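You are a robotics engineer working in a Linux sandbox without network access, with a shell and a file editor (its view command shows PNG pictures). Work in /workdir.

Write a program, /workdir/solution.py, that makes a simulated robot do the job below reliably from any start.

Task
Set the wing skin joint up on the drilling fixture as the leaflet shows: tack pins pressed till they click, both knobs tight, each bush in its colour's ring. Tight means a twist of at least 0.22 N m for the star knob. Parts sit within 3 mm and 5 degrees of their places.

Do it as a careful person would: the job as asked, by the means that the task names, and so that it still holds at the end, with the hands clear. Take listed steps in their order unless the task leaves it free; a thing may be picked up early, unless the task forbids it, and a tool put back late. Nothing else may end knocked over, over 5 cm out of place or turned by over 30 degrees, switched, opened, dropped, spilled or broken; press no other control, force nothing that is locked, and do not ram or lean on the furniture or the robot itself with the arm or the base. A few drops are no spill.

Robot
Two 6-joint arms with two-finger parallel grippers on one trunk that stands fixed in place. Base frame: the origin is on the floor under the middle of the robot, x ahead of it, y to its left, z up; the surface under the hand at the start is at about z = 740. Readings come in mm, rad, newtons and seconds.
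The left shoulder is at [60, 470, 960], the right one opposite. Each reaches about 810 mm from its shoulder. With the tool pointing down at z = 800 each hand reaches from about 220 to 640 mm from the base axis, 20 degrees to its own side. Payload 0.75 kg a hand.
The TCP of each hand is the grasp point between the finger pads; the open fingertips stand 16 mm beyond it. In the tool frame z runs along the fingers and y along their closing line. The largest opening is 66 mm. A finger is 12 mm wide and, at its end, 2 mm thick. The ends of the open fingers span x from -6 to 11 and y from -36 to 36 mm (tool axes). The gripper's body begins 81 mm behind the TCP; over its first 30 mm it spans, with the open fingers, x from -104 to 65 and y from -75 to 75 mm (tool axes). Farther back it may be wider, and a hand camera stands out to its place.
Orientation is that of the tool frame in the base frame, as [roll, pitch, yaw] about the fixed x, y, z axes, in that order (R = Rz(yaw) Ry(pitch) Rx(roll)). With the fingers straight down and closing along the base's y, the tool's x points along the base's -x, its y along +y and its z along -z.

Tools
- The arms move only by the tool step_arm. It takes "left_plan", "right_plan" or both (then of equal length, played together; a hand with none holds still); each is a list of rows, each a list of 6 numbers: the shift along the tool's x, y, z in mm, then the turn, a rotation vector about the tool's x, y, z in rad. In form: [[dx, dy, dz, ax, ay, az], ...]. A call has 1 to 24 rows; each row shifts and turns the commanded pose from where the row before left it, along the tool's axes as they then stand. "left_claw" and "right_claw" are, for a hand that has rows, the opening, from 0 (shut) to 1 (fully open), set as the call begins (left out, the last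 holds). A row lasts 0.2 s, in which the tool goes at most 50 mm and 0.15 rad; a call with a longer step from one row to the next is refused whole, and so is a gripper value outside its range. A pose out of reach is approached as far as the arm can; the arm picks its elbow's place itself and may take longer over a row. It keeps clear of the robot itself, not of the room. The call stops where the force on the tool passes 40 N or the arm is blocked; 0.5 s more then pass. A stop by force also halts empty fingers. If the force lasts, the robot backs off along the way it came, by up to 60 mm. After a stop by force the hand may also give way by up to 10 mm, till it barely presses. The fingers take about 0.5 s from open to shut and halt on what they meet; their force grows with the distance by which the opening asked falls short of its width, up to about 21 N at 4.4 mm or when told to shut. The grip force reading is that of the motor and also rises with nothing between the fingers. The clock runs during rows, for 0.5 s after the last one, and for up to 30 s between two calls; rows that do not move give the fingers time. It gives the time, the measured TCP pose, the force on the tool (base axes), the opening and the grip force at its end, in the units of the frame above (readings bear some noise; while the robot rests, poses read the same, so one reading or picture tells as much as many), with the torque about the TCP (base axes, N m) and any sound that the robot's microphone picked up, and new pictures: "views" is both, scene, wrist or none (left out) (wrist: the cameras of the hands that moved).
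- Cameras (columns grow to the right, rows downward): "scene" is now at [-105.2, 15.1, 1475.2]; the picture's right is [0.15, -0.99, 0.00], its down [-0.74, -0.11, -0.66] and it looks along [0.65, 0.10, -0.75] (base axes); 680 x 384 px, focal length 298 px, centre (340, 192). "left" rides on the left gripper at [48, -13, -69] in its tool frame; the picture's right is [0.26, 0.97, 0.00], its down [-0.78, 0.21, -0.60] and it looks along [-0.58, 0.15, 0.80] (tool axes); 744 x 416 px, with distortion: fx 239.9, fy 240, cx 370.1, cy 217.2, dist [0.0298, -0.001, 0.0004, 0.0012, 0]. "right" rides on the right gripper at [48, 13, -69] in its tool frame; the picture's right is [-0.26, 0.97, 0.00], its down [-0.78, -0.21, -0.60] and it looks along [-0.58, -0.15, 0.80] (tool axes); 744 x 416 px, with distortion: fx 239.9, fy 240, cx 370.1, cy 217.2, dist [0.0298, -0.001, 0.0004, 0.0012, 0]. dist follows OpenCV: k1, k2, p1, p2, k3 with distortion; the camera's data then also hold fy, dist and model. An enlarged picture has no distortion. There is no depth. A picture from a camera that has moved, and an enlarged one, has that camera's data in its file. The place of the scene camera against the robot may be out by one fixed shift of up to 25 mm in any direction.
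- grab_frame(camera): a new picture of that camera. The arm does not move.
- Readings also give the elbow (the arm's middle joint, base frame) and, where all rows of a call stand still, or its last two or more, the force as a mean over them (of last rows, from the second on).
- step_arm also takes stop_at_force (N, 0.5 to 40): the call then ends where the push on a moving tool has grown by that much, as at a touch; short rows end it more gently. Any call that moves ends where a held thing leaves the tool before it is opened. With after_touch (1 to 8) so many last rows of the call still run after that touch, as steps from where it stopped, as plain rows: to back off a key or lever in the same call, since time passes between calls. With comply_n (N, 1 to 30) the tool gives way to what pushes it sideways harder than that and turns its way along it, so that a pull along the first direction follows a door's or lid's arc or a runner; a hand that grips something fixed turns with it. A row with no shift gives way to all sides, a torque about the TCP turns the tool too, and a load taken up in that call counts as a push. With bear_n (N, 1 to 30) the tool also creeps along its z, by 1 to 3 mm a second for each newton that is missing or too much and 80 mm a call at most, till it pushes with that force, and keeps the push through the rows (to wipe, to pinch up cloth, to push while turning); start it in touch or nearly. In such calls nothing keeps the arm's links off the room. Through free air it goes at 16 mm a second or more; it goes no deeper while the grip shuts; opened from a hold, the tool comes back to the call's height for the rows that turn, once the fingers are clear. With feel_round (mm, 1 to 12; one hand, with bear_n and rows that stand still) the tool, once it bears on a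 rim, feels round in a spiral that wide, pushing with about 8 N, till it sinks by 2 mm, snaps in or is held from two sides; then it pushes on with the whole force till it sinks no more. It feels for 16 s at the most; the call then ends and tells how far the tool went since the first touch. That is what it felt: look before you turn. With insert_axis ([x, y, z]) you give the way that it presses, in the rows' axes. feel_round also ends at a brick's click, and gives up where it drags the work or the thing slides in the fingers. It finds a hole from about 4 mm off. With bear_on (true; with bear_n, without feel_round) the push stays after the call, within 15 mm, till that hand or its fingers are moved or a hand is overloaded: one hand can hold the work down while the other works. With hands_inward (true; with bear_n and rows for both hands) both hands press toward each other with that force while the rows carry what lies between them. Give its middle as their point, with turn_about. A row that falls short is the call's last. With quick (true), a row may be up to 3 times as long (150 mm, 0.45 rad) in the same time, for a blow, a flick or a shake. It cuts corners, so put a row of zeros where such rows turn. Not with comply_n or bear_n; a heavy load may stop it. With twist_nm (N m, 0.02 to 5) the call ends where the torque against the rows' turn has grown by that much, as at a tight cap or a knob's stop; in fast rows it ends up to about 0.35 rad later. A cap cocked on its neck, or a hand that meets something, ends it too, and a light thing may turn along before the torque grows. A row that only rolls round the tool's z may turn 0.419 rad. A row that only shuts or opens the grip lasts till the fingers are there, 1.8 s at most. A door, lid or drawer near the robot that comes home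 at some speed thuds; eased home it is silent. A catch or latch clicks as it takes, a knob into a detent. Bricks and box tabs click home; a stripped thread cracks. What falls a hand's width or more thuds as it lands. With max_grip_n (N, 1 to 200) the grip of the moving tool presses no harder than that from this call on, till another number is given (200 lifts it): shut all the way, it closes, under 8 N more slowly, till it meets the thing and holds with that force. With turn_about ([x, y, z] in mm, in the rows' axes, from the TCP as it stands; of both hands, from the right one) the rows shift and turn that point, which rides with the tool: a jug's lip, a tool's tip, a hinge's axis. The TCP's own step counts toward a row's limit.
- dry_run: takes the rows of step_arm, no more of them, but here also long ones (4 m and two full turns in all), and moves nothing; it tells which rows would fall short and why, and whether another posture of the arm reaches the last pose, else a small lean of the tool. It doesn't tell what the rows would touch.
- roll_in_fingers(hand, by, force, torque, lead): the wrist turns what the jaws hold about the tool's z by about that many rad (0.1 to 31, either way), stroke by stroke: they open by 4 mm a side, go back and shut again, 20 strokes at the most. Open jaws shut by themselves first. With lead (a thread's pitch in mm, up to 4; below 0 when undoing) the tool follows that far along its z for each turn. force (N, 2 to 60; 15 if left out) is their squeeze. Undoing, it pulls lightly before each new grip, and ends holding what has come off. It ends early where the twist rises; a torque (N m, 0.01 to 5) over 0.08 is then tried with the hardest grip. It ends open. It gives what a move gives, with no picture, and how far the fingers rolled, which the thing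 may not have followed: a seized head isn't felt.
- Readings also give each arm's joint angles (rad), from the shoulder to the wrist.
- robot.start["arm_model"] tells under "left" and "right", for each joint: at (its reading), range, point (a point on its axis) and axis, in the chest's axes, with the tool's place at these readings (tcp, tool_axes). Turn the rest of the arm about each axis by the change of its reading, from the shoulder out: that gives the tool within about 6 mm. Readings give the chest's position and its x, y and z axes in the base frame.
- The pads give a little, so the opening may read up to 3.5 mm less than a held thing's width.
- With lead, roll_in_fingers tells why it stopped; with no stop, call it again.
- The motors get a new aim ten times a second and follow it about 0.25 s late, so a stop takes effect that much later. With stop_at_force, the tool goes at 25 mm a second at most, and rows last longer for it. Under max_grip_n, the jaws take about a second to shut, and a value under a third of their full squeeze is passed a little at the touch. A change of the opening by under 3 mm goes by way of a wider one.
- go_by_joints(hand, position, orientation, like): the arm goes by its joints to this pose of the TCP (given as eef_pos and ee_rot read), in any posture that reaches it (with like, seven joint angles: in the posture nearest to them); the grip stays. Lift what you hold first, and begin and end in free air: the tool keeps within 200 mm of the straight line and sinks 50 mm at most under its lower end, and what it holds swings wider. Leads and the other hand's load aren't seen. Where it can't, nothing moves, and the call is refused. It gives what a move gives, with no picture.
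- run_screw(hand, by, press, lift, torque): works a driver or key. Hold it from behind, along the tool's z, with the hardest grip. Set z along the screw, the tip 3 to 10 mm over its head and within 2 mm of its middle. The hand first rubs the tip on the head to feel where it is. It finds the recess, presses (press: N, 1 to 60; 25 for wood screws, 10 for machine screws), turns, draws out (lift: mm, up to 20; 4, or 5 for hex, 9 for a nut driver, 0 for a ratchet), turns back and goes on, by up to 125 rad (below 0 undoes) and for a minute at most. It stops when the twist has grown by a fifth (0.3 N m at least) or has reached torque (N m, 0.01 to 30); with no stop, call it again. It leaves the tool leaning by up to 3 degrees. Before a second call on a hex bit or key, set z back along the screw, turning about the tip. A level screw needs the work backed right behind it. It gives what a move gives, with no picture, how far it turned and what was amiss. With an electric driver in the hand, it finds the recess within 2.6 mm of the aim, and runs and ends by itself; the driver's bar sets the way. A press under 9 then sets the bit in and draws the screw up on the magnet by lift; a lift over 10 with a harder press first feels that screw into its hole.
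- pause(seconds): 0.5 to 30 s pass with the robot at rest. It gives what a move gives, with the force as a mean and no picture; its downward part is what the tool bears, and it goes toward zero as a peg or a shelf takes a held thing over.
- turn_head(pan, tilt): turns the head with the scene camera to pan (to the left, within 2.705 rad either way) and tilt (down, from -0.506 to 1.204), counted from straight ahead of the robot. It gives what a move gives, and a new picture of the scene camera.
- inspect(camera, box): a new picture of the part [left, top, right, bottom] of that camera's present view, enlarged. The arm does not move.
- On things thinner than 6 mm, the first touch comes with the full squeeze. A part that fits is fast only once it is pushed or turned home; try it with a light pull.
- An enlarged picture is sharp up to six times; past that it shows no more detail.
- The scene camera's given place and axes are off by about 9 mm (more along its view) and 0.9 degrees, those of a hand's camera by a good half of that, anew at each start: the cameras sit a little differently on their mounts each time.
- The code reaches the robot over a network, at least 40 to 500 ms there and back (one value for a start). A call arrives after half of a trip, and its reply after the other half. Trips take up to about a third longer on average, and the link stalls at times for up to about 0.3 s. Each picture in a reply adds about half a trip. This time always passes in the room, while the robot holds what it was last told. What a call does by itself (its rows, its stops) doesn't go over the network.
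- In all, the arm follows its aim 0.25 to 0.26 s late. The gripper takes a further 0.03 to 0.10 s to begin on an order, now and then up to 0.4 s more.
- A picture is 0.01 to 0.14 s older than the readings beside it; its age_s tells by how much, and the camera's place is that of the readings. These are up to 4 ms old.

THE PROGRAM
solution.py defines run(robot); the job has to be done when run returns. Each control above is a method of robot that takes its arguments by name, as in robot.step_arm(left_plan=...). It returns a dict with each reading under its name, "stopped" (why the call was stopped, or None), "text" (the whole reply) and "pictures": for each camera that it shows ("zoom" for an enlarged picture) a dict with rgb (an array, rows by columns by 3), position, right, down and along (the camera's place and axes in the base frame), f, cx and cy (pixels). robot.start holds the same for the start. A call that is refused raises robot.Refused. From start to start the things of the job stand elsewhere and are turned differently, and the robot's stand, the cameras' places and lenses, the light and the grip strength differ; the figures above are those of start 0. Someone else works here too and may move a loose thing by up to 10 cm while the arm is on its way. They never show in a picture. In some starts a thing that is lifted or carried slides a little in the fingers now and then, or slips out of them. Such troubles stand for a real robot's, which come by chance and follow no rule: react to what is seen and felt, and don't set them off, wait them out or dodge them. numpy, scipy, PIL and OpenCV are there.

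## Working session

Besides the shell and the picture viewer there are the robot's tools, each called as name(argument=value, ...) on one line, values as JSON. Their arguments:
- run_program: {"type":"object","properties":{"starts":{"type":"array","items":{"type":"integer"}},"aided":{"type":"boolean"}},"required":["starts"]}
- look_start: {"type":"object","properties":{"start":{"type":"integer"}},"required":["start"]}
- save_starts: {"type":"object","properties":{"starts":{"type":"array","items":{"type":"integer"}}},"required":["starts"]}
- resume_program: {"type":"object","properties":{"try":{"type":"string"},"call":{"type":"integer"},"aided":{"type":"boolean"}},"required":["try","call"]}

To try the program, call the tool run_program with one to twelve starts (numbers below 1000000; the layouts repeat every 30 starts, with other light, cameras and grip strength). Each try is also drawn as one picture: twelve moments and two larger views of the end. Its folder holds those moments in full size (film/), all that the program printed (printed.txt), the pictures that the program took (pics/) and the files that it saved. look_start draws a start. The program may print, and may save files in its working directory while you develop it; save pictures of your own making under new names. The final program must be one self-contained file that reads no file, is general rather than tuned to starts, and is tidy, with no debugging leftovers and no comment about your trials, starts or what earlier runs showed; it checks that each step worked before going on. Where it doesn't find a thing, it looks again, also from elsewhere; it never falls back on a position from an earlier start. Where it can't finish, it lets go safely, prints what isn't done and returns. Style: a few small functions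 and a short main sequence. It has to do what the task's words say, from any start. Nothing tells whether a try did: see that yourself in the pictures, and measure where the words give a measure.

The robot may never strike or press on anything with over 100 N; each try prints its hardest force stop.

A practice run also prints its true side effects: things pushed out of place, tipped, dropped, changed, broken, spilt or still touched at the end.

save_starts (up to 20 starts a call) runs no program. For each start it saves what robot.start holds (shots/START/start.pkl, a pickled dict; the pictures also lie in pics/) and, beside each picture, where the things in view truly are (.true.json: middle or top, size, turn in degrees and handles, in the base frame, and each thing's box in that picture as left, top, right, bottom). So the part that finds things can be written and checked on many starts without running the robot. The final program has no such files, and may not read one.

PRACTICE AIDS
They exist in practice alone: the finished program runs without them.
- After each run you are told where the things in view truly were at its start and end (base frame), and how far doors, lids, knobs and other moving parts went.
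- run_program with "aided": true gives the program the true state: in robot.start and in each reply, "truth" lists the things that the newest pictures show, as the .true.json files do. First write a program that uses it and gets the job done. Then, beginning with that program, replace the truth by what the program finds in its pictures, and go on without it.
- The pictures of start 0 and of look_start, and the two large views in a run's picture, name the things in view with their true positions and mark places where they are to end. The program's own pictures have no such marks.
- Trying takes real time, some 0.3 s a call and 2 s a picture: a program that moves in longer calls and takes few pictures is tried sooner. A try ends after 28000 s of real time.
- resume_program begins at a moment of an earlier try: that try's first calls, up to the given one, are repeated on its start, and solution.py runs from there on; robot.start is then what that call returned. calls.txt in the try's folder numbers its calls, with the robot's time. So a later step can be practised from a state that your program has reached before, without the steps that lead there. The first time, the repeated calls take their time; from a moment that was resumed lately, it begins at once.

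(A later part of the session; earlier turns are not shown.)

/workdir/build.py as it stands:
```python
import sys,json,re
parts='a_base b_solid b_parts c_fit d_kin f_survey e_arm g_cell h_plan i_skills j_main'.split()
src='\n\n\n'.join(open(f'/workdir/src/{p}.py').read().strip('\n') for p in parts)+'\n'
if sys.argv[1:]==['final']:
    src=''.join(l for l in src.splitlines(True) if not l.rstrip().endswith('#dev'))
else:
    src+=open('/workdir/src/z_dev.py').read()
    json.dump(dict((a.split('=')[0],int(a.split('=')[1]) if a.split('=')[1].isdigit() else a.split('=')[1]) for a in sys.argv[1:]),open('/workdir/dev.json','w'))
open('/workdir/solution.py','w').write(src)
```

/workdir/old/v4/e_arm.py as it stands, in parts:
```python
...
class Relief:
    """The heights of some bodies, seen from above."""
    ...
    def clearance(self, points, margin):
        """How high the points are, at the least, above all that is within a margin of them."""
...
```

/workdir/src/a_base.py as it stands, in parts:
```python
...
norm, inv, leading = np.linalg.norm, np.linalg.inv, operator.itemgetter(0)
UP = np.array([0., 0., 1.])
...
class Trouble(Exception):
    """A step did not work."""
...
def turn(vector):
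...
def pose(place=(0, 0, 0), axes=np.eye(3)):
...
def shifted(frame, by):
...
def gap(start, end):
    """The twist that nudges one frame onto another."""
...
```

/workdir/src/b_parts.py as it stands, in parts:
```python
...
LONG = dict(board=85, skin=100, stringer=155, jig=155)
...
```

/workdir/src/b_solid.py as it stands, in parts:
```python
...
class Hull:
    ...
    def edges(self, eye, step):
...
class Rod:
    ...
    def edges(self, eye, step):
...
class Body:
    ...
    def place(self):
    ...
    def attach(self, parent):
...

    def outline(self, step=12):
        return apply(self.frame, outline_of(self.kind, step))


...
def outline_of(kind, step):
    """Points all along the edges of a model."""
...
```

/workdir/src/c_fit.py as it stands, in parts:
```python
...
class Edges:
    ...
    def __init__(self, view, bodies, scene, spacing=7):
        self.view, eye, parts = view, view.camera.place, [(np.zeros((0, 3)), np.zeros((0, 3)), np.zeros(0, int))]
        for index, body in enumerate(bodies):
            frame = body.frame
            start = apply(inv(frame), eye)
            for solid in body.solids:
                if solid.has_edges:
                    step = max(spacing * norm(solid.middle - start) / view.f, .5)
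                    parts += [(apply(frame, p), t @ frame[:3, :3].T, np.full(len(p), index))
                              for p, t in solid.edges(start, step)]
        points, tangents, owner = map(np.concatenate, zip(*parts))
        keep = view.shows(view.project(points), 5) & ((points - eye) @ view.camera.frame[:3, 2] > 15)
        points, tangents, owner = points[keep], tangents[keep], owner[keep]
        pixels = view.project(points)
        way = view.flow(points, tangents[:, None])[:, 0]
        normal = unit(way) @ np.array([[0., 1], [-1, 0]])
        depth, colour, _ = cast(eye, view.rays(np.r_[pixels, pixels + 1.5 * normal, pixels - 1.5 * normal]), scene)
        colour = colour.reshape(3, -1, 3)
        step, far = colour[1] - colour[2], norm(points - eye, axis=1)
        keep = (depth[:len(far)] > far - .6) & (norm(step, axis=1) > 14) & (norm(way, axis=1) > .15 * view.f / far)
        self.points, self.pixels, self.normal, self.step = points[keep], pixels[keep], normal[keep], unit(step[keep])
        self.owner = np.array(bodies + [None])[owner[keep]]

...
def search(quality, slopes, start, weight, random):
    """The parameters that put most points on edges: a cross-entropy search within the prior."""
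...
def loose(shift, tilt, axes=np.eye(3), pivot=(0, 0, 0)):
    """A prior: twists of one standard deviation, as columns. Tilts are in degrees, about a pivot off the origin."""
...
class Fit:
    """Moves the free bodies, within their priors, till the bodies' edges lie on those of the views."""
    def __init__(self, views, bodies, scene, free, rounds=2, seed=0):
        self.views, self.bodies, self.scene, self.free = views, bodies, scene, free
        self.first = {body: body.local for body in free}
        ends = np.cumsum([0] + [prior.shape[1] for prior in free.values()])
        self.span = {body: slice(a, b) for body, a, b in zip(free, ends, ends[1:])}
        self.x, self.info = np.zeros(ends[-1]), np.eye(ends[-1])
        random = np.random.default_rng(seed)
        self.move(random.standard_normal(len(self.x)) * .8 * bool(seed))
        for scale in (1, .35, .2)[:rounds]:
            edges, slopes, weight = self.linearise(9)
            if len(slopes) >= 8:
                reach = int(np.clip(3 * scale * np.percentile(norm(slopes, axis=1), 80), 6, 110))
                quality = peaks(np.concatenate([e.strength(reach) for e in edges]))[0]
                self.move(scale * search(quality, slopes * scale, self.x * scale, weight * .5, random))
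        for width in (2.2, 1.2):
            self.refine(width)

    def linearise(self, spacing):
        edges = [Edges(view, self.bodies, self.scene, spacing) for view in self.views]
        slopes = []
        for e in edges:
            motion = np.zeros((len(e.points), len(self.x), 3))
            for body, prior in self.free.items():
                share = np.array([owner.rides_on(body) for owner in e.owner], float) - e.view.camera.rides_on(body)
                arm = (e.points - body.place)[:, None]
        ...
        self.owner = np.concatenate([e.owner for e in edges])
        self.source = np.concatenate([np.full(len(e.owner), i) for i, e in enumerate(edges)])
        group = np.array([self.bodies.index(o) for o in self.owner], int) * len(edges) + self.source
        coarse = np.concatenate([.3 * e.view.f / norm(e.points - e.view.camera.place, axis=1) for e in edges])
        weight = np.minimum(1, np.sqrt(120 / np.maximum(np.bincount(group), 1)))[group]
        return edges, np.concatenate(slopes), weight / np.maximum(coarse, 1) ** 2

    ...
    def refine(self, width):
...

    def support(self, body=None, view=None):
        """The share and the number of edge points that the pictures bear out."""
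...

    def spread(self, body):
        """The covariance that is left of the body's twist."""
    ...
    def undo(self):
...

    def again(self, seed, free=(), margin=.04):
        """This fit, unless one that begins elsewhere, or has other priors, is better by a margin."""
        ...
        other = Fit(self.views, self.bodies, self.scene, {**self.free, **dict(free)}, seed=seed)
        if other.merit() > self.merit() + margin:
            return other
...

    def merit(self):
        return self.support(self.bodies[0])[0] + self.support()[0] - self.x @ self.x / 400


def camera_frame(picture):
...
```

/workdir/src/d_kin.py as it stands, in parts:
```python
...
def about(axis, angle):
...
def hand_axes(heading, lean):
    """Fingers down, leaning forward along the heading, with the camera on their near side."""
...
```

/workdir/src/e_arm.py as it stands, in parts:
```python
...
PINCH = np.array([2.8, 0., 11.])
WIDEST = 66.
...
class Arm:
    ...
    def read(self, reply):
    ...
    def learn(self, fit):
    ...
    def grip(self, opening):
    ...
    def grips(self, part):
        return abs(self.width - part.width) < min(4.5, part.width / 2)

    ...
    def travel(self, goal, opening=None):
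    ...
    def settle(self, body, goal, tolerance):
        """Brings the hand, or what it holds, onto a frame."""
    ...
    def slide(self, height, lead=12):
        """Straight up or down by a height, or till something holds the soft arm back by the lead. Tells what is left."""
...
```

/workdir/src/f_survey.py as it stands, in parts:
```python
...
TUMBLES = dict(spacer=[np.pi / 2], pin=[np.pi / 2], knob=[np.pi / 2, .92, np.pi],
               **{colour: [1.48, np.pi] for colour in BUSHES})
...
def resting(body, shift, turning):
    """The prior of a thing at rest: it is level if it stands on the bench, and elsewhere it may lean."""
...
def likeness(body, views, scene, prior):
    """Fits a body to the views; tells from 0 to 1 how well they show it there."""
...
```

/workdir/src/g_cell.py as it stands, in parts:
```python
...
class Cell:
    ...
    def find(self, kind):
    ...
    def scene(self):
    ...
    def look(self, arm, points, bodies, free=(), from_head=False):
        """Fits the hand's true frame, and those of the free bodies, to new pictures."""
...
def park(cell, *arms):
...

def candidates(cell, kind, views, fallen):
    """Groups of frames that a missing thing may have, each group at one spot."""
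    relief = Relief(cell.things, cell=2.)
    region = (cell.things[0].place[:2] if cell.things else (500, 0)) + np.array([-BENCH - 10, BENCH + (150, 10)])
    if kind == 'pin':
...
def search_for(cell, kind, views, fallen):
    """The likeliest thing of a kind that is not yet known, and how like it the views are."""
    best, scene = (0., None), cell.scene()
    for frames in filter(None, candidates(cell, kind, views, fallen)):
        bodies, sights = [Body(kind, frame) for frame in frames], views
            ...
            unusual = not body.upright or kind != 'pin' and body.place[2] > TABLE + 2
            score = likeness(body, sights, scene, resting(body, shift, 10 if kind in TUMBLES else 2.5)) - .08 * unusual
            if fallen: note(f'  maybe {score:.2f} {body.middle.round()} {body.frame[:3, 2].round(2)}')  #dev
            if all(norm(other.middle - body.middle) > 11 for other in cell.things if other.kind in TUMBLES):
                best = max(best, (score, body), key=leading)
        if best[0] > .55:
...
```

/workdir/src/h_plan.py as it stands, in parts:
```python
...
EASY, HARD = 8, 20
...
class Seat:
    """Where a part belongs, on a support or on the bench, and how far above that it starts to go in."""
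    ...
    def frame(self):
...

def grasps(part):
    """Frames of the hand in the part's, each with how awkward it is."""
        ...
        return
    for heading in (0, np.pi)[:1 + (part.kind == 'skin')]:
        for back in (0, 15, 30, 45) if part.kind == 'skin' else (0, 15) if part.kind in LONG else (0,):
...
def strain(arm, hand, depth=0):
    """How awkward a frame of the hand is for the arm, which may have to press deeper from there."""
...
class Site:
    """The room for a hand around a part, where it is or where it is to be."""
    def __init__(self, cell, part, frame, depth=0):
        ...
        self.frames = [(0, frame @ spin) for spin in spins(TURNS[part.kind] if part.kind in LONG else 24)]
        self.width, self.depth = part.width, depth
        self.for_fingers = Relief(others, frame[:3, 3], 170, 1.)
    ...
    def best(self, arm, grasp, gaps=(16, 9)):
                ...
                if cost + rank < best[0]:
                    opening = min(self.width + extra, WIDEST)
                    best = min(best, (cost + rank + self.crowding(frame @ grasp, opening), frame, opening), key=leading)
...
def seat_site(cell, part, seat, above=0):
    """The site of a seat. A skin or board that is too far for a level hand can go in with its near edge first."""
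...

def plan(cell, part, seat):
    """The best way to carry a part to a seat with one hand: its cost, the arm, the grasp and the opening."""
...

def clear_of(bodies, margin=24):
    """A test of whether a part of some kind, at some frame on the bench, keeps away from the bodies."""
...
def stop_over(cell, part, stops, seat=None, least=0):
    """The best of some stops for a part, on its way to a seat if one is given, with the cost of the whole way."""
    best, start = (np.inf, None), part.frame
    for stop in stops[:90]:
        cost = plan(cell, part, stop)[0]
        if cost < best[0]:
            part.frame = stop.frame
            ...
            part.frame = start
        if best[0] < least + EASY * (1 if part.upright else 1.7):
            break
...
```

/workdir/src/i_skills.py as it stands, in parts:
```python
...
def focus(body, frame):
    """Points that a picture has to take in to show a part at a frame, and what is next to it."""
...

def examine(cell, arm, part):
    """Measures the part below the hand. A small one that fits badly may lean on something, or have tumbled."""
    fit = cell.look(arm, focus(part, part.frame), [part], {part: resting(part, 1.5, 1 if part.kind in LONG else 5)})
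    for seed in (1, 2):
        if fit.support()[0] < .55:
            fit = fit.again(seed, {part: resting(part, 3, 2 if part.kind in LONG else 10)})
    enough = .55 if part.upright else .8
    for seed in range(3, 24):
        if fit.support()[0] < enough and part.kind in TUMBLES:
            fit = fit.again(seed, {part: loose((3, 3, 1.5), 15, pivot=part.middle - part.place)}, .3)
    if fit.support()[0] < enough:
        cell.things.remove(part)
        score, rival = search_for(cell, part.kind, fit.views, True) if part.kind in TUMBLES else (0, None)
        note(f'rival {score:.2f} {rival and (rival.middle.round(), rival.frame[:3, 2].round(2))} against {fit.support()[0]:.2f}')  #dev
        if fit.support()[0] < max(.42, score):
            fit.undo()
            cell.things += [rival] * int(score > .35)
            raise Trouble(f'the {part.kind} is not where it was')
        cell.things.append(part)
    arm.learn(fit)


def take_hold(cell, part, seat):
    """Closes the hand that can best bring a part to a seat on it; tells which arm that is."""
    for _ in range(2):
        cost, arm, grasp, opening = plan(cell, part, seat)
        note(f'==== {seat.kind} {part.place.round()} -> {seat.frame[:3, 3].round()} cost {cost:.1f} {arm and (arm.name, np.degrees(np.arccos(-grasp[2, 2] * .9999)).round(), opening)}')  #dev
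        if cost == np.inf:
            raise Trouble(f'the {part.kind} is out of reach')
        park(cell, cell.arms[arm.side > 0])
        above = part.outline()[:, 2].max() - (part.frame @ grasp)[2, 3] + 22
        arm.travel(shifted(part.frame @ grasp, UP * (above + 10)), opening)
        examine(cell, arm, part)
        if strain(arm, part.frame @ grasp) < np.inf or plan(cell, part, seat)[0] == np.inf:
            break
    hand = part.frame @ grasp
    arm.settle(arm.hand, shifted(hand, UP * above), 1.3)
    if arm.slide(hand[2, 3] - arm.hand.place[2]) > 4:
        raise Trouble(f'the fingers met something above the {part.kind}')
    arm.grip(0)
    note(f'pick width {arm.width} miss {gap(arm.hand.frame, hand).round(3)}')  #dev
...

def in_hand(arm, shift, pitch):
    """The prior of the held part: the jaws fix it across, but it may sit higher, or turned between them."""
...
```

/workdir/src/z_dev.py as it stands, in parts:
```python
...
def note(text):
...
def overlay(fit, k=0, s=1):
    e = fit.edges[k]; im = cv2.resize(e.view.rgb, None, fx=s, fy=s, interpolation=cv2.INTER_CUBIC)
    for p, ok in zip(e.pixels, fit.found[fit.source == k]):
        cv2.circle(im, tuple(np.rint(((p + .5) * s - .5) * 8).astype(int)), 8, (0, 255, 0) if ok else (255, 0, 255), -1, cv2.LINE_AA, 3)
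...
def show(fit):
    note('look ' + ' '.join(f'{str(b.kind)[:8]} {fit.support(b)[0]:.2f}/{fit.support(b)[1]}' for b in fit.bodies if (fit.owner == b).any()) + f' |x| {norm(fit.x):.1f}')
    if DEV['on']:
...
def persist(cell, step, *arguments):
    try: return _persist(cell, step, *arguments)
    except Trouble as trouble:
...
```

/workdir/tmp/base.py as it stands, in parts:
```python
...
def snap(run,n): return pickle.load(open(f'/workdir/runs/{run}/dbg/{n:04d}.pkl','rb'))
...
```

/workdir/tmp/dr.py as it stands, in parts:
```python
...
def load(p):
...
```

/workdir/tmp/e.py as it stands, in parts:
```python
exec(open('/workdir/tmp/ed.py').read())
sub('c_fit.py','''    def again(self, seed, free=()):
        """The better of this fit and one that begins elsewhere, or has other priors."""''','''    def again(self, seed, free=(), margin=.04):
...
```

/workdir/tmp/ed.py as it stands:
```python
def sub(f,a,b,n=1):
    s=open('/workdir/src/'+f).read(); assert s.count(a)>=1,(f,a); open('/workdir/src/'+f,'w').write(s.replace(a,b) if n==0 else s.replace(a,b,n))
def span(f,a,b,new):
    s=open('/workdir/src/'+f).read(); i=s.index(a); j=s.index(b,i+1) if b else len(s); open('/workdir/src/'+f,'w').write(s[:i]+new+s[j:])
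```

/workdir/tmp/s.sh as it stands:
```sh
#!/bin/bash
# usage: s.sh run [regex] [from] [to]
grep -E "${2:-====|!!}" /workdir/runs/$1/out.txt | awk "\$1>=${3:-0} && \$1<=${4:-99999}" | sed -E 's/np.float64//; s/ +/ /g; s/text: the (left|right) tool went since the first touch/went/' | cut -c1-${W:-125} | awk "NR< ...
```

View /workdir/tmp/a.png

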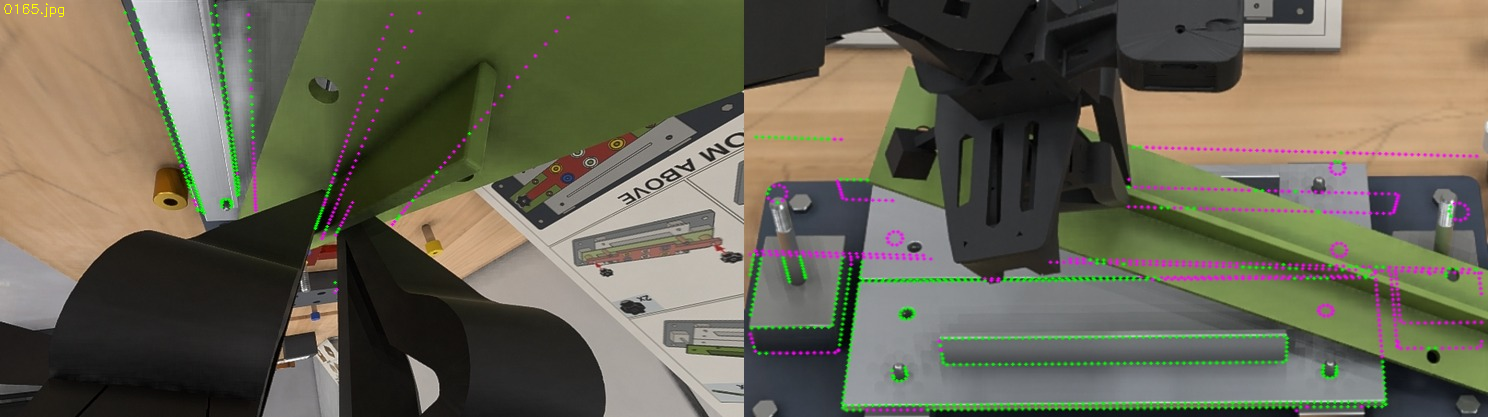

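```bash
cd /workdir && N=30 W=150 bash tmp/s.sh 036_start10 . 72 92 | grep -v "check\|maybe"; N=30 W=150 bash tmp/s.sh 036_start4 . 98 120 | grep -v "check\|maybe"; ls runs/036_start10/dbg | sed -n '1,60p' | grep jpg | tr '\n' ' '; python tmp/m.py tmp/a.png 2 417 runs/036_start3/dbg/0153.jpg runs/036_start10/dbg/0075.jpg runs/036_start4/dbg/0101.jpg
```

```text
 72 197 159 look blue 0.90/138 |x| 1.8
 72 197 159 released blue 0.90 off [ 2.606 -1.915 0. 0. 0. 0. ]
 72 197 161 ==== board [304. 239. 740.] -> [481. -19. 752.] cost 7.8 ('left', (35.0), 66)
 75 206 167 look board 0.08/10 |x| 0.7
 75 206 167 rival 0.00 None against 0.55
 75 206 167 settle palm off 11.01 miss [10.6 -2.9 -8.4] [ -2. -11. 8.]
 76 211 169 settle palm off 0.52 miss [ 0.5 -0.2 -0.3] [ -2. -15. 7.]
 79 216 172 pick width 0.0 miss [-0.254 0.749 1.531 0.003 -0.002 0.005]
 79 216 172 !! the fingers missed the board
 98 267 215 look board 0.96/249 fixture 0.89/1139 |x| 1.7
 98 267 215 released board 0.96 off [-0.24 0.569 0.941 -0.005 -0.012 -0.007]
 98 267 217 direct inf stop-over 13.8 least 5.9
 98 267 217 ==== skin [589. 346. 740.] -> [467. 268. 740.] cost 0.3 ('left', (5.0), 20)
 101 278 224 look skin 0.41/68 |x| 2.8
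 101 278 224 rival 0.00 None against 0.43
 101 278 224 settle palm off 4.20 miss [ 0.1 -4.2 -8.6] [-4. -4. 2.]
 102 283 226 settle palm off 0.83 miss [ 0.7 -0.5 0.4] [-1. -2. 0.]
 105 289 229 pick width 0.0 miss [ 2.293 -0.06 0.221 -0.006 -0.008 0. ]
 105 289 229 !! the fingers missed the skin
0005.jpg 0007.jpg 0012.jpg 0014.jpg 0021.jpg 0024.jpg 0027.jpg 0030.jpg 0036.jpg 0039.jpg 0042.jpg 0045.jpg 0051.jpg 0065.jpg 0072.jpg 0075.jpg 0092.jpg 0102.jpg 0109.jpg 0114.jpg 0117.jpg 0127.jpg 0133.jpg 0138.jpg 0141.jpg 0151.jpg 0159.jpg 0164.jpg 0169.jpg 0186.jpg 0196.jpg 0205.jpg 
```

View /workdir/tmp/a.png

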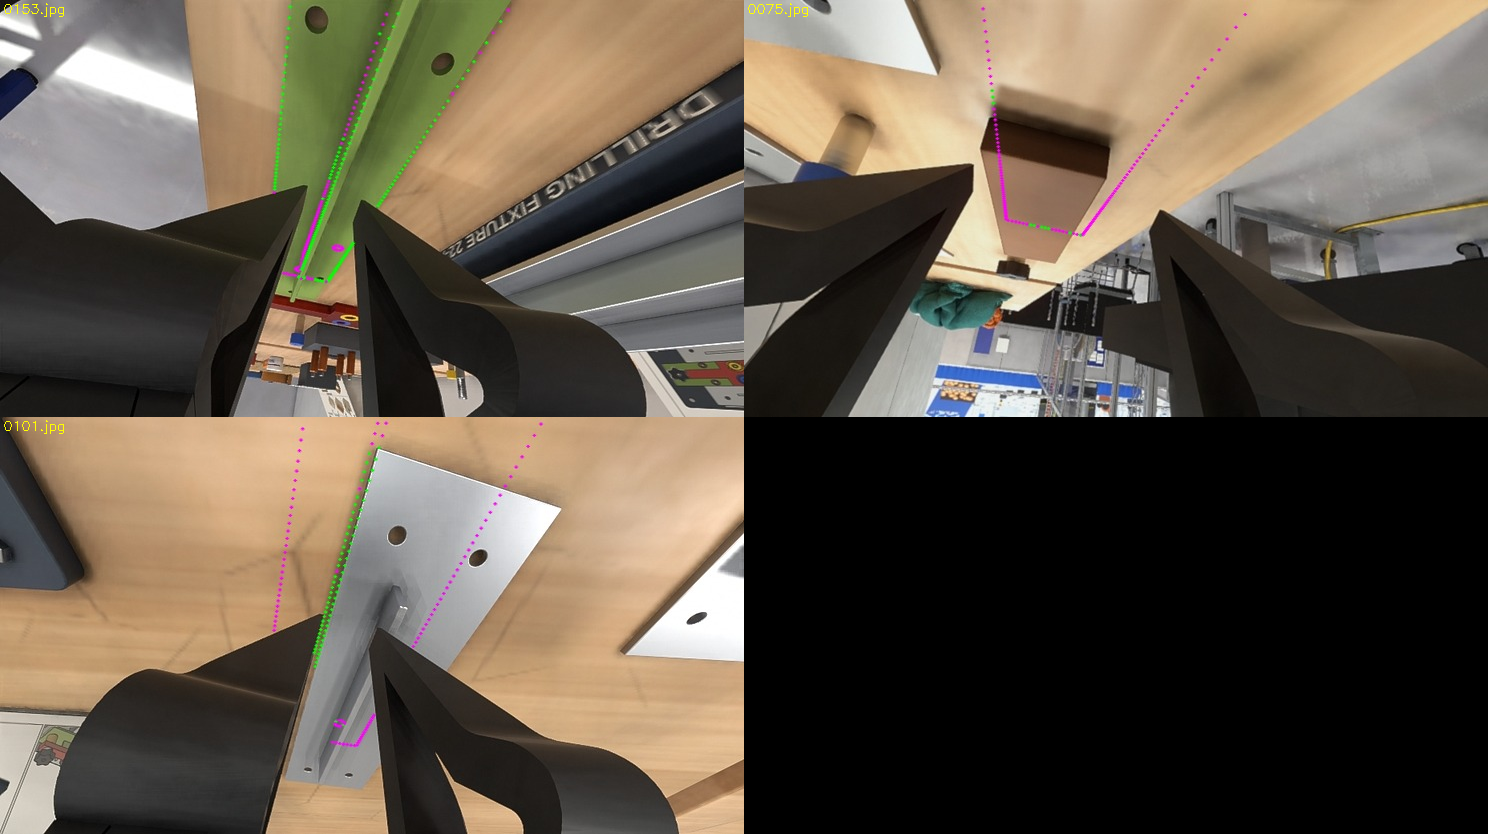

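```bash
cd /workdir && python - <<'E'
import re,glob,collections
S=collections.defaultdict(list)
for f in sorted(glob.glob('runs/02[89]_*/out.txt')+glob.glob('runs/03[146]_*/out.txt')):
    L=open(f).read().split('\n'); first=False
    for i,l in enumerate(L):
        m=re.search(r'==== (\w+) ',l)
        if m: kind=m[1]; first=kind!='tighten'
        m=re.search(r'look (\w+) (\d\.\d\d)/(\d+)',l)
        if m and first:
            first=False; nxt=' '.join(L[i+1:i+60]); nxt=nxt[:nxt.find('====')]
            S[kind].append((float(m[2]),f[5:16].replace('_start','_').rstrip('/')+':'+l.split()[0],'!' if 'not where' in nxt else 'm' if 'missed' in nxt else ''))
for k,v in S.items():
    v.sort(); ok=[x for x in v if x[2]!='!']
    print(k,len(v),'med',v[len(v)//2][0],'| accepted lowest:',*[f'{a}{c}({b})' for a,b,c in ok[:6]],'| rejected:',*[a for a,b,c in v if c=='!'])
E
N=30 W=150 bash tmp/s.sh 036_start3 . 165 173 | grep -v "again" | head -30; python - <<'E'
import pickle
f=open('/workdir/runs/036_start3/log.pkl','rb')
while 1:
    try: n,kw,rep,k=pickle.load(f)
    except EOFError: break
    if 163<=k<=170: print(k,n,len(kw.get('left_plan',[])),kw.get('left_claw'),rep.get('left_eef_pos'),rep.get('left_grip_width'))
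E
```

```text
blue 30 med 0.84 | accepted lowest: 0.68(034_2:779) 0.71(034_1:781) 0.74(036_10:2008) 0.76(029_11:811) 0.76(036_10:2054) 0.77(031_16:905) | rejected:
board 25 med 1.0 | accepted lowest: 0.08m(036_10:75) 0.96(036_10:92) 0.98(028_6:103) 0.98(029_12:71) 0.98(036_3:51) 0.99(029_12:88) | rejected:
skin 47 med 0.94 | accepted lowest: 0.41m(036_4:101) 0.83(029_11:81) 0.83(031_10:124) 0.84(036_4:165) 0.85(036_4:116) 0.86(028_6:162) | rejected:
stringer 26 med 0.84 | accepted lowest: 0.2(034_10:225) 0.67(036_3:153) 0.77(028_6:246) 0.77(031_12:133) 0.79(028_7:132) 0.8(028_6:225) | rejected: 0.11 0.39
spacer 71 med 0.83 | accepted lowest: 0.1(028_7:411) 0.11(028_10:409) 0.13(029_11:447) 0.49(029_13:265) 0.67(036_10:430) 0.7(029_11:187) | rejected: 0.0 0.0 0.2 0.36
pin 90 med 0.89 | accepted lowest: 0.6(031_10:279) 0.61(029_11:260) 0.61(031_12:279) 0.66(031_12:221) 0.68(029_13:237) 0.68(036_10:295) | rejected: 0.0 0.01
jig 24 med 0.97 | accepted lowest: 0.94(028_6:470) 0.94(028_7:438) 0.95(028_7:462) 0.96(028_9:433) 0.96(029_11:475) 0.96(031_12:471) | rejected:
knob 34 med 0.66 | accepted lowest: 0.14(036_4:620) 0.48(036_5:665) 0.58(031_13:680) 0.59(028_10:475) 0.59(036_10:501) 0.61(036_5:524) | rejected: 0.05 0.09 0.21 0.23
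yellow 31 med 0.84 | accepted lowest: 0.16(036_10:1910) 0.21(036_4:914) 0.3(036_10:1839) 0.43(029_11:759) 0.47(036_10:1979) 0.58(036_10:1951) | rejected: 0.3
white 28 med 0.78 | accepted lowest: 0.31(036_10:2103) 0.46(036_4:1074) 0.62(029_11:859) 0.66(029_11:835) 0.7(034_2:803) 0.7(036_5:977) | rejected: 0.02
 165 402 336 look stringer 0.17/99 fixture 0.63/135 skin 0.57/46 skin 0.88/486 |x| 3.8
 165 402 340 !! the stringer is not seen in the fingers
 173 424 356 check jig 0.72 [-0.2 -0. 0. ]
 173 424 356 check block 0.98 [-0.2 -0. 0. ]
 173 424 356 check leaflet 0.75 [-1.2 -0.7 0. ]
 173 424 356 check pin 0.60 [-0.5 0.3 -0.1]
 173 424 356 check pin 0.58 [-0.4 0.3 -0.1]
 173 424 356 check pin 0.58 [-0.3 -0.1 -0.1]
 173 424 356 check pin 0.52 [-0.6 0.5 -0.1]
 173 424 356 check knob 0.64 [-0.2 -0.1 0. ]
 173 424 356 check knob 0.65 [-0.4 -0.3 0. ]
 173 424 356 check spacer 0.83 [-0.3 -0.3 0. ]
 173 424 356 check spacer 0.83 [-0.1 -0.1 0. ]
 173 424 357 check blue 0.78 [-0.2 -0. 0. ]
 173 424 357 check blue 0.65 [-0.2 -0.1 0. ]
 173 424 357 check yellow 0.62 [-0.6 0.1 0. ]
 173 424 357 check yellow 0.65 [-0.3 0.1 0. ]
 173 424 357 check white 0.82 [-0.1 0. 0. ]
 173 424 357 check white 0.86 [-0.4 -0.1 0. ]
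 173 424 358 maybe 0.93 [504. -28. 745.] [0. 0. 1.]
 173 424 358 maybe 0.87 [478. -21. 777.] [-0. -0.01 1. ]
 173 424 358 maybe 0.73 [463. -17. 797.] [ 0.02 -0.03 1. ]
 173 424 358 find stringer 0.93 (array([503.5, -27.8, 745.3]), array([0., 0., 1.]))
163 step_arm 6 None [479.9, 33.9, 859.0] 6.9
164 inspect 0 None None None
165 inspect 0 None None None
166 step_arm 4 0.25606060606060604 [483.1, 35.0, 858.5] 16.6
167 step_arm 6 None [489.5, 33.5, 891.6] 16.6
168 step_arm 6 None [490.1, 33.3, 898.1] 16.6
169 step_arm 24 None [428.8, 432.5, 1055.6] 16.6
170 step_arm 21 None [351.2, 499.8, 1059.6] 16.6
```

```bash
cd /workdir && python - <<'E'
exec(open('/workdir/tmp/ed.py').read())
sub('c_fit.py','''        points, tangents, owner = points[keep], tangents[keep], owner[keep]
        pixels''','''        points, tangents, owner = points[keep], tangents[keep], owner[keep]
        pixels''')
sub('c_fit.py','''        self.owner = np.array(bodies + [None])[owner[keep]]''','''        self.tangents, self.owner = tangents[keep], np.array(bodies + [None])[owner[keep]]''')
E
python build.py; cat > tmp/t1.py <<'E'
exec(open('/workdir/tmp/base.py').read())
import re,os
def cross(fit,part,k):
    a=(np.abs(np.concatenate([e.tangents for e in fit.edges])@part.frame[:3,0])<.7)&(fit.owner==part)&(fit.source==k)
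    return f'{fit.found[a].sum()/max(a.sum(),1):.2f}/{a.sum()}'
for run in ['034_start0','034_start1','034_start2','036_start3','036_start4','036_start5','031_start16','031_start12']:
    L=open(f'runs/{run}/out.txt').read().split('\n'); c=9; out=''
    for l in L:
        if '====' in l: c=0
        m=re.search(r'look (stringer|skin|board|jig) ',l)
        if m and c<2:
            c+=1; n=int(l.split()[0]); cell,views,bodies,free=snap(run,n); fit=Fit(views,bodies,cell.scene(),free)
            out+=(f' | {m[1][:3]} {fit.support(bodies[0])[0]:.2f} w'+cross(fit,bodies[0],0)) if len(views)==1 else ' h'+cross(fit,bodies[0],1)
    print(run,out)
E
OMP_NUM_THREADS=1 python tmp/t1.py
```

```text
034_start0  | boa 1.00 w1.00/18 | boa 1.00 w1.00/18 h0.95/38 | ski 0.89 w0.90/20 h1.00/81 | ski 0.95 w0.93/27 h0.99/88 | str 0.85 w0.96/24 h0.98/42 | jig 0.98 w1.00/179 h0.99/134 | jig 0.99 w0.98/179 h0.99/110
034_start1  | boa 1.00 w1.00/20 h0.97/31 | ski 0.99 w0.95/20 h1.00/66 | ski 0.95 w0.96/24 h0.99/84 | str 0.39 w0.16/32 | str 0.89 w0.83/29 h0.95/80 | jig 0.98 w1.00/182 h1.00/124 | jig 0.97 w0.97/196 h1.00/126
034_start2  | boa 1.00 w1.00/18 h0.92/39 | ski 0.93 w0.95/20 h0.99/76 | ski 0.95 w1.00/3 | ski 1.00 w1.00/20 | ski 0.98 w1.00/25 h1.00/74 | str 0.83 w1.00/34 h0.97/66 | jig 0.98 w0.99/172 h0.96/113
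036_start3  | boa 0.98 w1.00/20 h0.94/36 | ski 0.94 w0.95/21 h0.95/83 | ski 0.99 w1.00/37 h0.99/88 | str 0.67 w0.19/31 h0.12/42
036_start4  | boa 1.00 w1.00/19 h1.00/31 | ski 0.41 w0.00/13 | ski 0.85 w1.00/15 h0.89/61 | ski 0.92 w0.83/6 h1.00/71 | ski 0.84 w1.00/15 h0.99/80 | str 0.83 w1.00/6 h0.99/77 | jig 0.98 w0.98/179 h0.96/120 | jig 0.97 w0.97/184 h1.00/119
036_start5  | boa 1.00 w1.00/20 h1.00/37 | ski 0.92 w0.90/20 h1.00/72 | ski 0.96 w1.00/13 h0.99/87 | str 0.82 w1.00/13 h0.95/42 | jig 0.97 w1.00/171 h1.00/138 | jig 0.98 w0.97/192 h0.99/120
031_start16  | boa 0.99 w1.00/18 h0.85/20 | ski 0.92 w1.00/21 h0.98/87 | ski 0.99 w0.89/18 h0.98/50 | ski 0.97 w1.00/23 h1.00/69 | str 0.98 w0.97/29 h0.98/64 | jig 0.97 w1.00/167 h1.00/131 | jig 0.98 w0.99/207 h0.99/137
031_start12  | boa 1.00 w1.00/19 h1.00/32 | ski 0.86 w0.82/17 h0.99/72 | ski 0.90 w1.00/20 h1.00/71 | str 0.77 w1.00/12 h1.00/73 | jig 0.96 w1.00/149 | jig 0.92 w0.98/126 | jig 0.96 w1.00/198 h0.99/110 | jig 0.98 w0.99/187 h0.98/121
```

```bash
cd /workdir && N=40 W=150 bash tmp/s.sh 036_start10 . 1895 1925 | grep -v "check\|maybe\|again\|swing"; ls runs/036_start10/dbg | grep -E '^(189|19[012]).*jpg' | tr '\n' ' '; ls runs/036_start4/dbg | grep -E '^09[01].*jpg' | tr '\n' ' '; python tmp/m.py tmp/a.png 2 417 runs/036_start10/dbg/{1904,1910}.jpg runs/036_start4/dbg/{0908,0914}.jpg runs/036_start10/dbg/1923.jpg
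```

```text
1897 5318 4162 look yellow 0.89/161 fixture 0.87/258 board 1.00/6 skin 0.97/311 stringer 0.94/44 pin 0.67/6 spacer 0.86/6 jig 0.97/35 knob 0.71/5 |x| 
1897 5318 4162 in hand [ 2.345 -0.513 -1.529 0.008 0.007 -0.014] hand [-0.102 0.686 0.062 -0.004 0.009 -0. ]
1897 5318 4162 settle yellow off 9.06 miss [ 4.5 -7.9 -2.3] [-24. -25. -3.]
1898 5323 4164 settle yellow off 0.60 miss [-0.2 -0.6 0.2] [-15. -16. -4.]
1904 5332 4170 look yellow 0.12/10 fixture 0.91/115 skin 0.94/192 stringer 0.99/70 pin 0.89/8 pin 0.86/18 spacer 1.00/4 jig 0.97/64 knob 0.67/6 |x| 1.
1904 5332 4171 released yellow 0.12 off [1.252 0.597 0. 0. 0. 0. ]
1904 5332 4172 ==== yellow [317. 11. 740.] -> [465. -69. 783.] cost 0.5 ('right', (15.0), 36)
1910 5358 4184 look yellow 0.16/27 |x| 1.3
1910 5358 4187 settle palm off 12.12 miss [ 8.7 -8.4 -16.4] [457. -79. 308.]
1911 5366 4189 settle palm off 4.62 miss [3.4 3.1 3. ] [ 19. -39. 26.]
1912 5370 4191 settle palm off 1.50 miss [1.1 1.1 0.3] [ 21. -18. 27.]
1913 5374 4193 settle palm off 0.41 miss [-0.2 0.3 1. ] [ 8. -14. 28.]
1917 5382 4196 pick width 18.5 miss [-2.059 0.499 0.931 0.009 -0.011 0.035]
1923 5395 4208 look yellow 0.30/60 fixture 0.90/196 skin 0.97/190 skin 0.99/465 stringer 0.93/373 pin 0.91/32 pin 0.99/68 pin 0.61/62 pin 0.79/62 spac
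1897.jpg 1904.jpg 1910.jpg 1923.jpg 0901.jpg 0908.jpg 0914.jpg 
```

View /workdir/tmp/a.png

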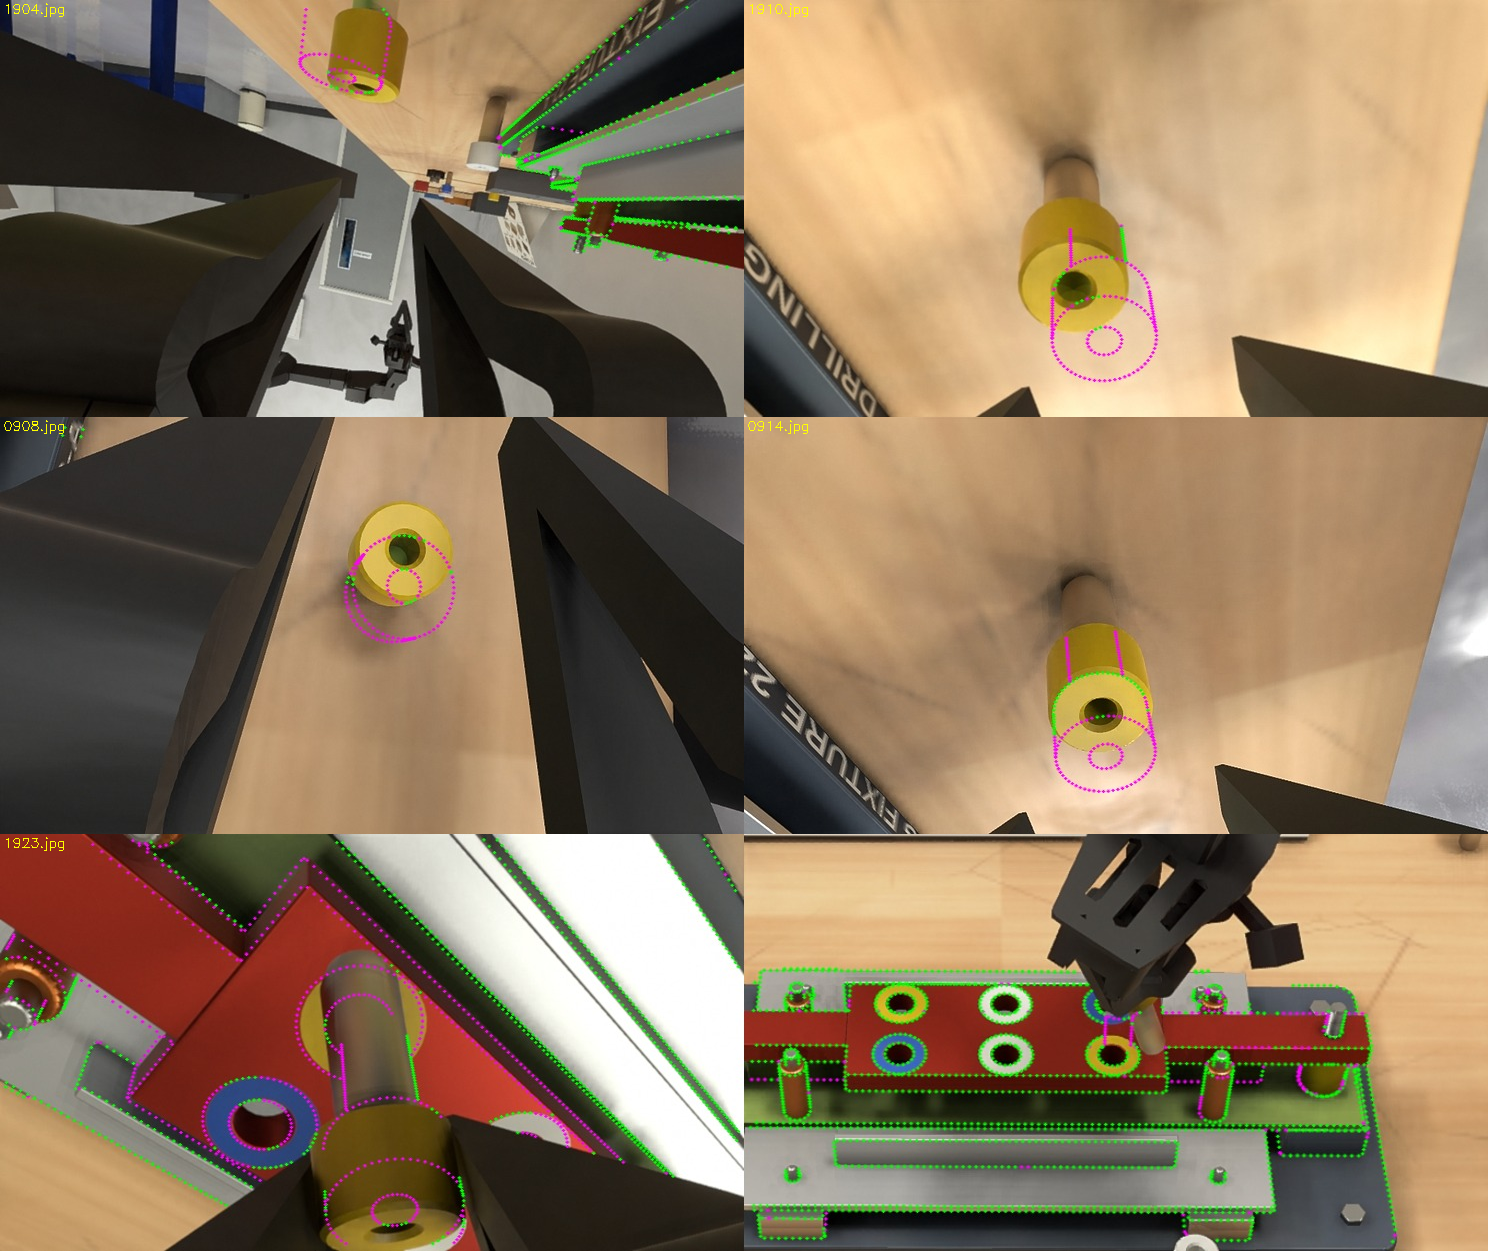

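```bash
cd /workdir && cat > tmp/e.py <<'E'
exec(open('/workdir/tmp/ed.py').read())
# --- fit
span('c_fit.py','    def support(self','    def spread','''    def support(self, body=None):
        """The share of edge points that the pictures bear out. A long part's long edges fit anywhere along it."""
        mine = np.array([body is None or owner is body for owner in self.owner], bool)
        share = self.found[mine].sum() / max(mine.sum(), 1)
        if body and body.kind in LONG:
            mine &= np.abs(np.concatenate([e.tangents for e in self.edges]) @ body.frame[:3, 0]) < .7
            share = min(share, (self.found[mine].sum() + 3) / (mine.sum() + 3) + .15)
        return share

''')
sub('c_fit.py','''        self.source = np.concatenate([np.full(len(e.owner), i) for i, e in enumerate(edges)])
        group = np.array([self.bodies.index(o) for o in self.owner], int) * len(edges) + self.source
''','''        group = np.array([self.bodies.index(o) * len(edges) + i for i, e in enumerate(edges) for o in e.owner], int)
''')
span('c_fit.py','    def again(self','        if other.merit()','''    def again(self, seed, free=(), margin=.04, start=None):
        """This fit, unless one with other priors, or another start for the first body, is better by a margin."""
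        last = {body: body.local for body in self.free}
        self.undo()
        if start is not None:
            self.bodies[0].local = start
        other = Fit(self.views, self.bodies, self.scene, {**self.free, **dict(free)}, seed=seed)
''')
sub('c_fit.py','''        if other.merit() > self.merit() + margin:''','''        if other.merit > self.merit + margin:''')
sub('c_fit.py','''
    def merit(self):
        return self.support(self.bodies[0])[0] + self.support()[0] - self.x @ self.x / 400
''','')
sub('c_fit.py','''            self.refine(width)
''','''            self.refine(width)
        self.merit = self.support(bodies[0]) + self.support() - self.x @ self.x / 400
''')
import re,glob
for f in glob.glob('/workdir/src/[c-j]_*.py'):
    s=open(f).read(); s=re.sub(r'\.support\((\w*)\)\[0\]',r'.support(\1)',s); open(f,'w').write(s)
sub('z_dev.py',"{fit.support(b)[0]:.2f}/{fit.support(b)[1]}","{fit.support(b):.2f}/{fit.found[fit.owner == b].sum()}")
sub('z_dev.py',"fit.found[fit.source == k]","fit.found[sum(len(d.pixels) for d in fit.edges[:k]):]")
sub('z_dev.py',"    try: return _persist","    if step is tighten and arguments[0] not in cell.things: return\n    try: return _persist")
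# --- examine, take_hold
span('i_skills.py','def examine','def in_hand','''def examine(cell, arm, part):
    """Measures the part below the hand. If it fits badly, it may have been moved, have tumbled, or lean on something."""
    small, upright = part.kind in TUMBLES, part.upright
    fit = cell.look(arm, focus(part, part.frame), [part], {part: resting(part, 1.5, 5 if small else 1)}, not small)
    enough = .6 if upright else .8
    for seed in (1, 2):
        if fit.support(part) < enough:
            fit = fit.again(seed, {part: resting(part, 3, 10 if small else 2)})
    if fit.support(part) < enough and small:
        cell.things.remove(part)
        rival = search_for(cell, part.kind, fit.views, True)[1] or part
        cell.things.append(part)
        for seed in (0, 1):
            fit = fit.again(seed, {part: resting(rival, 2, 5)}, start=rival.frame)
        note(f'rival {rival.middle.round()} {rival.frame[:3, 2].round(2)} now {fit.support(part):.2f} {part.frame[:3, 2].round(2)}')  #dev
    for seed in range(3, 24 if small else 9):
        if fit.support(part) < enough:
            leaning = loose((3, 3, 2), 15 if small else 4, pivot=part.middle - part.place)
            fit = fit.again(seed, {part: leaning}, max(.2, 1.4 - fit.merit))
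    if fit.support(part) < .5 or part.upright != upright:
        fit.undo()
        raise Trouble(f'the {part.kind} is not as it was')
    arm.learn(fit)


def take_hold(cell, part, seat):
    """Closes the hand that can best bring a part to a seat on it; tells which arm that is."""
    for _ in range(3):
        cost, arm, grasp, opening = plan(cell, part, seat)
        note(f'==== {seat.kind} {part.place.round()} -> {seat.frame[:3, 3].round()} cost {cost:.1f} {arm and (arm.name, np.degrees(np.arccos(-grasp[2, 2] * .9999)).round(), opening)}')  #dev
        if cost == np.inf:
            raise Trouble(f'the {part.kind} is out of reach')
        park(cell, cell.arms[arm.side > 0])
        planned = part.frame @ grasp
        above = part.outline()[:, 2].max() - planned[2, 3] + 22
        arm.travel(shifted(planned, UP * (above + 10)), opening)
        examine(cell, arm, part)
        hand = part.frame @ grasp
        if norm(gap(planned, hand) / np.repeat((20, .35), 3)) < 1:
            if strain(arm, hand) < np.inf or plan(cell, part, seat)[0] == np.inf:
                break
    arm.settle(arm.hand, shifted(hand, UP * above), 1.3)
    if arm.slide(hand[2, 3] - arm.hand.place[2]) > 4:
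        raise Trouble(f'the fingers met something above the {part.kind}')
    arm.grip(0)
    note(f'pick width {arm.width} miss {gap(arm.hand.frame, hand).round(3)}')  #dev
    if not arm.grips(part):
        raise Trouble(f'the fingers missed the {part.kind}')
    part.attach(arm.hand)
    arm.held = part
    part.local = shifted(part.local, (0, -(part.local @ grasp)[1, 3], 0))
    return arm


''')
sub('i_skills.py','''        if fit.support(part) < .45 and part.kind not in LONG:
            fit.undo()
            part.local = pose(PINCH, about('y', swing)) @ pose(-PINCH) @ before
            fit = Fit(fit.views, fit.bodies, fit.scene, {**fit.free, part: in_hand(arm, 4, 8)})
''','''        if fit.support(part) < .45 and part.kind not in LONG:
            swung = pose(PINCH, about('y', swing)) @ pose(-PINCH) @ before
            fit = fit.again(0, {part: in_hand(arm, 4, 8)}, start=swung)
''')
sub('e_arm.py','''        return abs(self.width - part.width) < min(4.5, part.width / 2)''','''        width = part.girth(inv(part.frame) @ self.hand.frame)
        return abs(self.width - width) < min(4.5, width / 2)''')
sub('b_solid.py','''    def outline(self, step=12):''','''    def girth(self, grasp):
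        """How wide it is between the jaws of a hand at a frame in its own."""
        along = abs(grasp[2, 1])
        return np.ptp(outline_of(self.kind, 12)[:, 2]) if along > .9 else self.width / np.sqrt(1 - along ** 2)

    def outline(self, step=12):''')
# --- planning
span('h_plan.py','def grasps','    for heading in (0, np.pi)','''def rescue_grasps(part):
    """Frames of the hand in a fallen part's, each with how awkward it is: across it, aslant, or from end to end."""
    for roll, back in itertools.product((0, np.pi), (0, 3, 6)):
        hand = pose(axes=about('z', roll)) @ pose(-PINCH - UP * back)
        for lean, skew in itertools.product((90, 45, 50, 40, 30, 60, 70, 110, 120, 130, 135, 140), (0, .25, -.25, .5, -.5)):
            axes = turn((skew, 0, 0)) @ hand_axes(0, np.radians(lean))
            if not skew or abs(lean - 90) > 15 and back < 6:
                yield back + 2 * (lean != 90) + 24 * abs(skew), pose(part.handle, axes) @ hand
        if part.kind != 'pin' and back < 6:
            middle = UP * outline_of(part.kind, 12)[:, 2].max() / 2
            yield back + 6, pose(middle, turn((np.pi / 2, 0, 0)) @ hand_axes(0, np.pi / 2)) @ hand


def grasps(part):
    """Frames of the hand in the part's, each with how awkward it is."""
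    if not part.upright:
        yield from rescue_grasps(part)
        return
''')
sub('h_plan.py','self.width, self.depth = part.width, depth','self.part, self.depth = part, depth')
sub('h_plan.py','min(self.width + extra, WIDEST)','min(self.part.girth(grasp) + extra, WIDEST)')
span('h_plan.py','def plan(','def clear_of','''def holds(cell, part):
    """The ways to take a part up, the best first: the cost, the arm, the grasp, the part's spin and the opening."""
    site = Site(cell, part, part.frame)
    if part.kind == 'knob':  # best held between its lobes
        site.frames = [(EASY * bool(k % 4), frame) for k, (_, frame) in enumerate(site.frames)]
    ways = [(cost, arm, grasp, *site.best(arm, grasp)) for cost, grasp in grasps(part) for arm in cell.arms]
    return sorted([(cost + more, arm, grasp, inv(part.frame) @ frame, opening)
                   for cost, arm, grasp, more, frame, opening in ways if more < np.inf], key=leading)


def plan(cell, part, seat, ways=None):
    """The best way to carry a part to a seat with one hand: its cost, the arm, the grasp and the opening."""
    target, best = seat_site(cell, part, seat), (np.inf, None, None, None)
    for cost, arm, grasp, spin, opening in ways or holds(cell, part):
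        if cost < best[0]:
            best = min(best, (cost + target.best(arm, grasp, (8,))[0], arm, spin @ grasp, opening), key=leading)
    return best


def taking(cell, part):
    """How awkward it is to take a part up and put it back."""
    return plan(cell, part, Seat(part.kind, None, part.frame, 0))[0]


''')
sub('h_plan.py','''    best, start = (np.inf, None), part.frame
    for stop in stops[:90]:
        cost = plan(cell, part, stop)[0]
''','''    best, start, ways = (np.inf, None), part.frame, holds(cell, part)
    for stop in stops[:90 * bool(ways)]:
        cost = plan(cell, part, stop, ways)[0]
''')
sub('h_plan.py','if best[0] < least + EASY * (1 if part.upright else 1.7):','if best[0] < (least + EASY if part.upright else ways[0][0] + 1.5 * EASY):')
# --- search
sub('g_cell.py','''            score = likeness(body, sights, scene, resting(body, shift, 10 if kind in TUMBLES else 2.5)) - .08 * unusual
''','''            score = likeness(body, sights, scene, resting(body, shift, 10 if kind in TUMBLES else 2.5)) - .08 * unusual
            if kind in LONG:
                score += np.clip(relief.clearance(body.outline(), 0) / 100, -.3, 0)
''')
sub('g_cell.py','''def candidates(cell, kind, views, fallen):
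    """Groups of frames that a missing thing may have, each group at one spot."""
    relief = Relief(cell.things, cell=2.)
''','''def candidates(cell, kind, views, relief, fallen):
    """Groups of frames that a missing thing may have, each group at one spot."""
''')
sub('g_cell.py','''    best, scene = (0., None), cell.scene()
    for frames in filter(None, candidates(cell, kind, views, fallen)):''','''    best, scene, relief = (0., None), cell.scene(), Relief(cell.things, cell=2.)
    for frames in filter(None, candidates(cell, kind, views, relief, fallen)):''')
E
python tmp/e.py && python build.py && grep -n "support(" src/[c-j]_*.py | grep -v "#dev" | grep "\[" ; ls runs/036_start{4,5,10}/state* | tr '\n' ' ' | sed 's#runs/036_start##g'
```

```text
src/c_fit.py:175:        self.merit = self.support(bodies[0]) + self.support() - self.x @ self.x / 400
src/f_survey.py:162:    return Fit(views, [body], scene + [body] * (body not in scene), {body: prior}).support() * coverage(body, views, scene)
10/state0048_0.pkl 10/state0072_19.pkl 10/state0114_18.pkl 10/state0138_17.pkl 10/state0164_16.pkl 10/state0211_15.pkl 10/state0290_14.pkl 10/state0320_13.pkl 10/state0347_12.pkl 10/state0376_11.pkl 10/state0403_10.pkl 10/state0456_9.pkl 10/state0498_8.pkl 10/state1190_7.pkl 10/state1834_6.pkl 10/state1976_5.pkl 10/state2003_4.pkl 10/state2049_3.pkl 10/state2076_2.pkl 10/state2128_1.pkl 4/state0048_0.pkl 4/state0070_19.pkl 4/state0098_18.pkl 4/state0162_17.pkl 4/state0187_16.pkl 4/state0224_15.pkl 4/state0301_14.pkl 4/state0360_13.pkl 4/state0391_12.pkl 4/state0421_11.pkl 4/state0447_10.pkl 4/state0494_9.pkl 4/state0554_8.pkl 4/state0729_7.pkl 4/state0841_6.pkl 4/state0949_5.pkl 4/state0975_4.pkl 4/state1025_3.pkl 4/state1050_2.pkl 4/state1161_1.pkl 5/state0046_0.pkl 5/state0046_19.pkl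 5/state0071_18.pkl 5/state0100_17.pkl 5/state0125_16.pkl 5/state0164_15.pkl 5/state0242_14.pkl 5/state0298_13.pkl 5/state0328_12.pkl 5/state0356_11.pkl 5/state0382_10.pkl 5/state0434_9.pkl 5/state0493_8.pkl 5/state0659_7.pkl 5/state0819_6.pkl 5/state0858_5.pkl 5/state0876_4.pkl 5/state0924_3.pkl 5/state0951_2.pkl 5/state1018_1.pkl 
```

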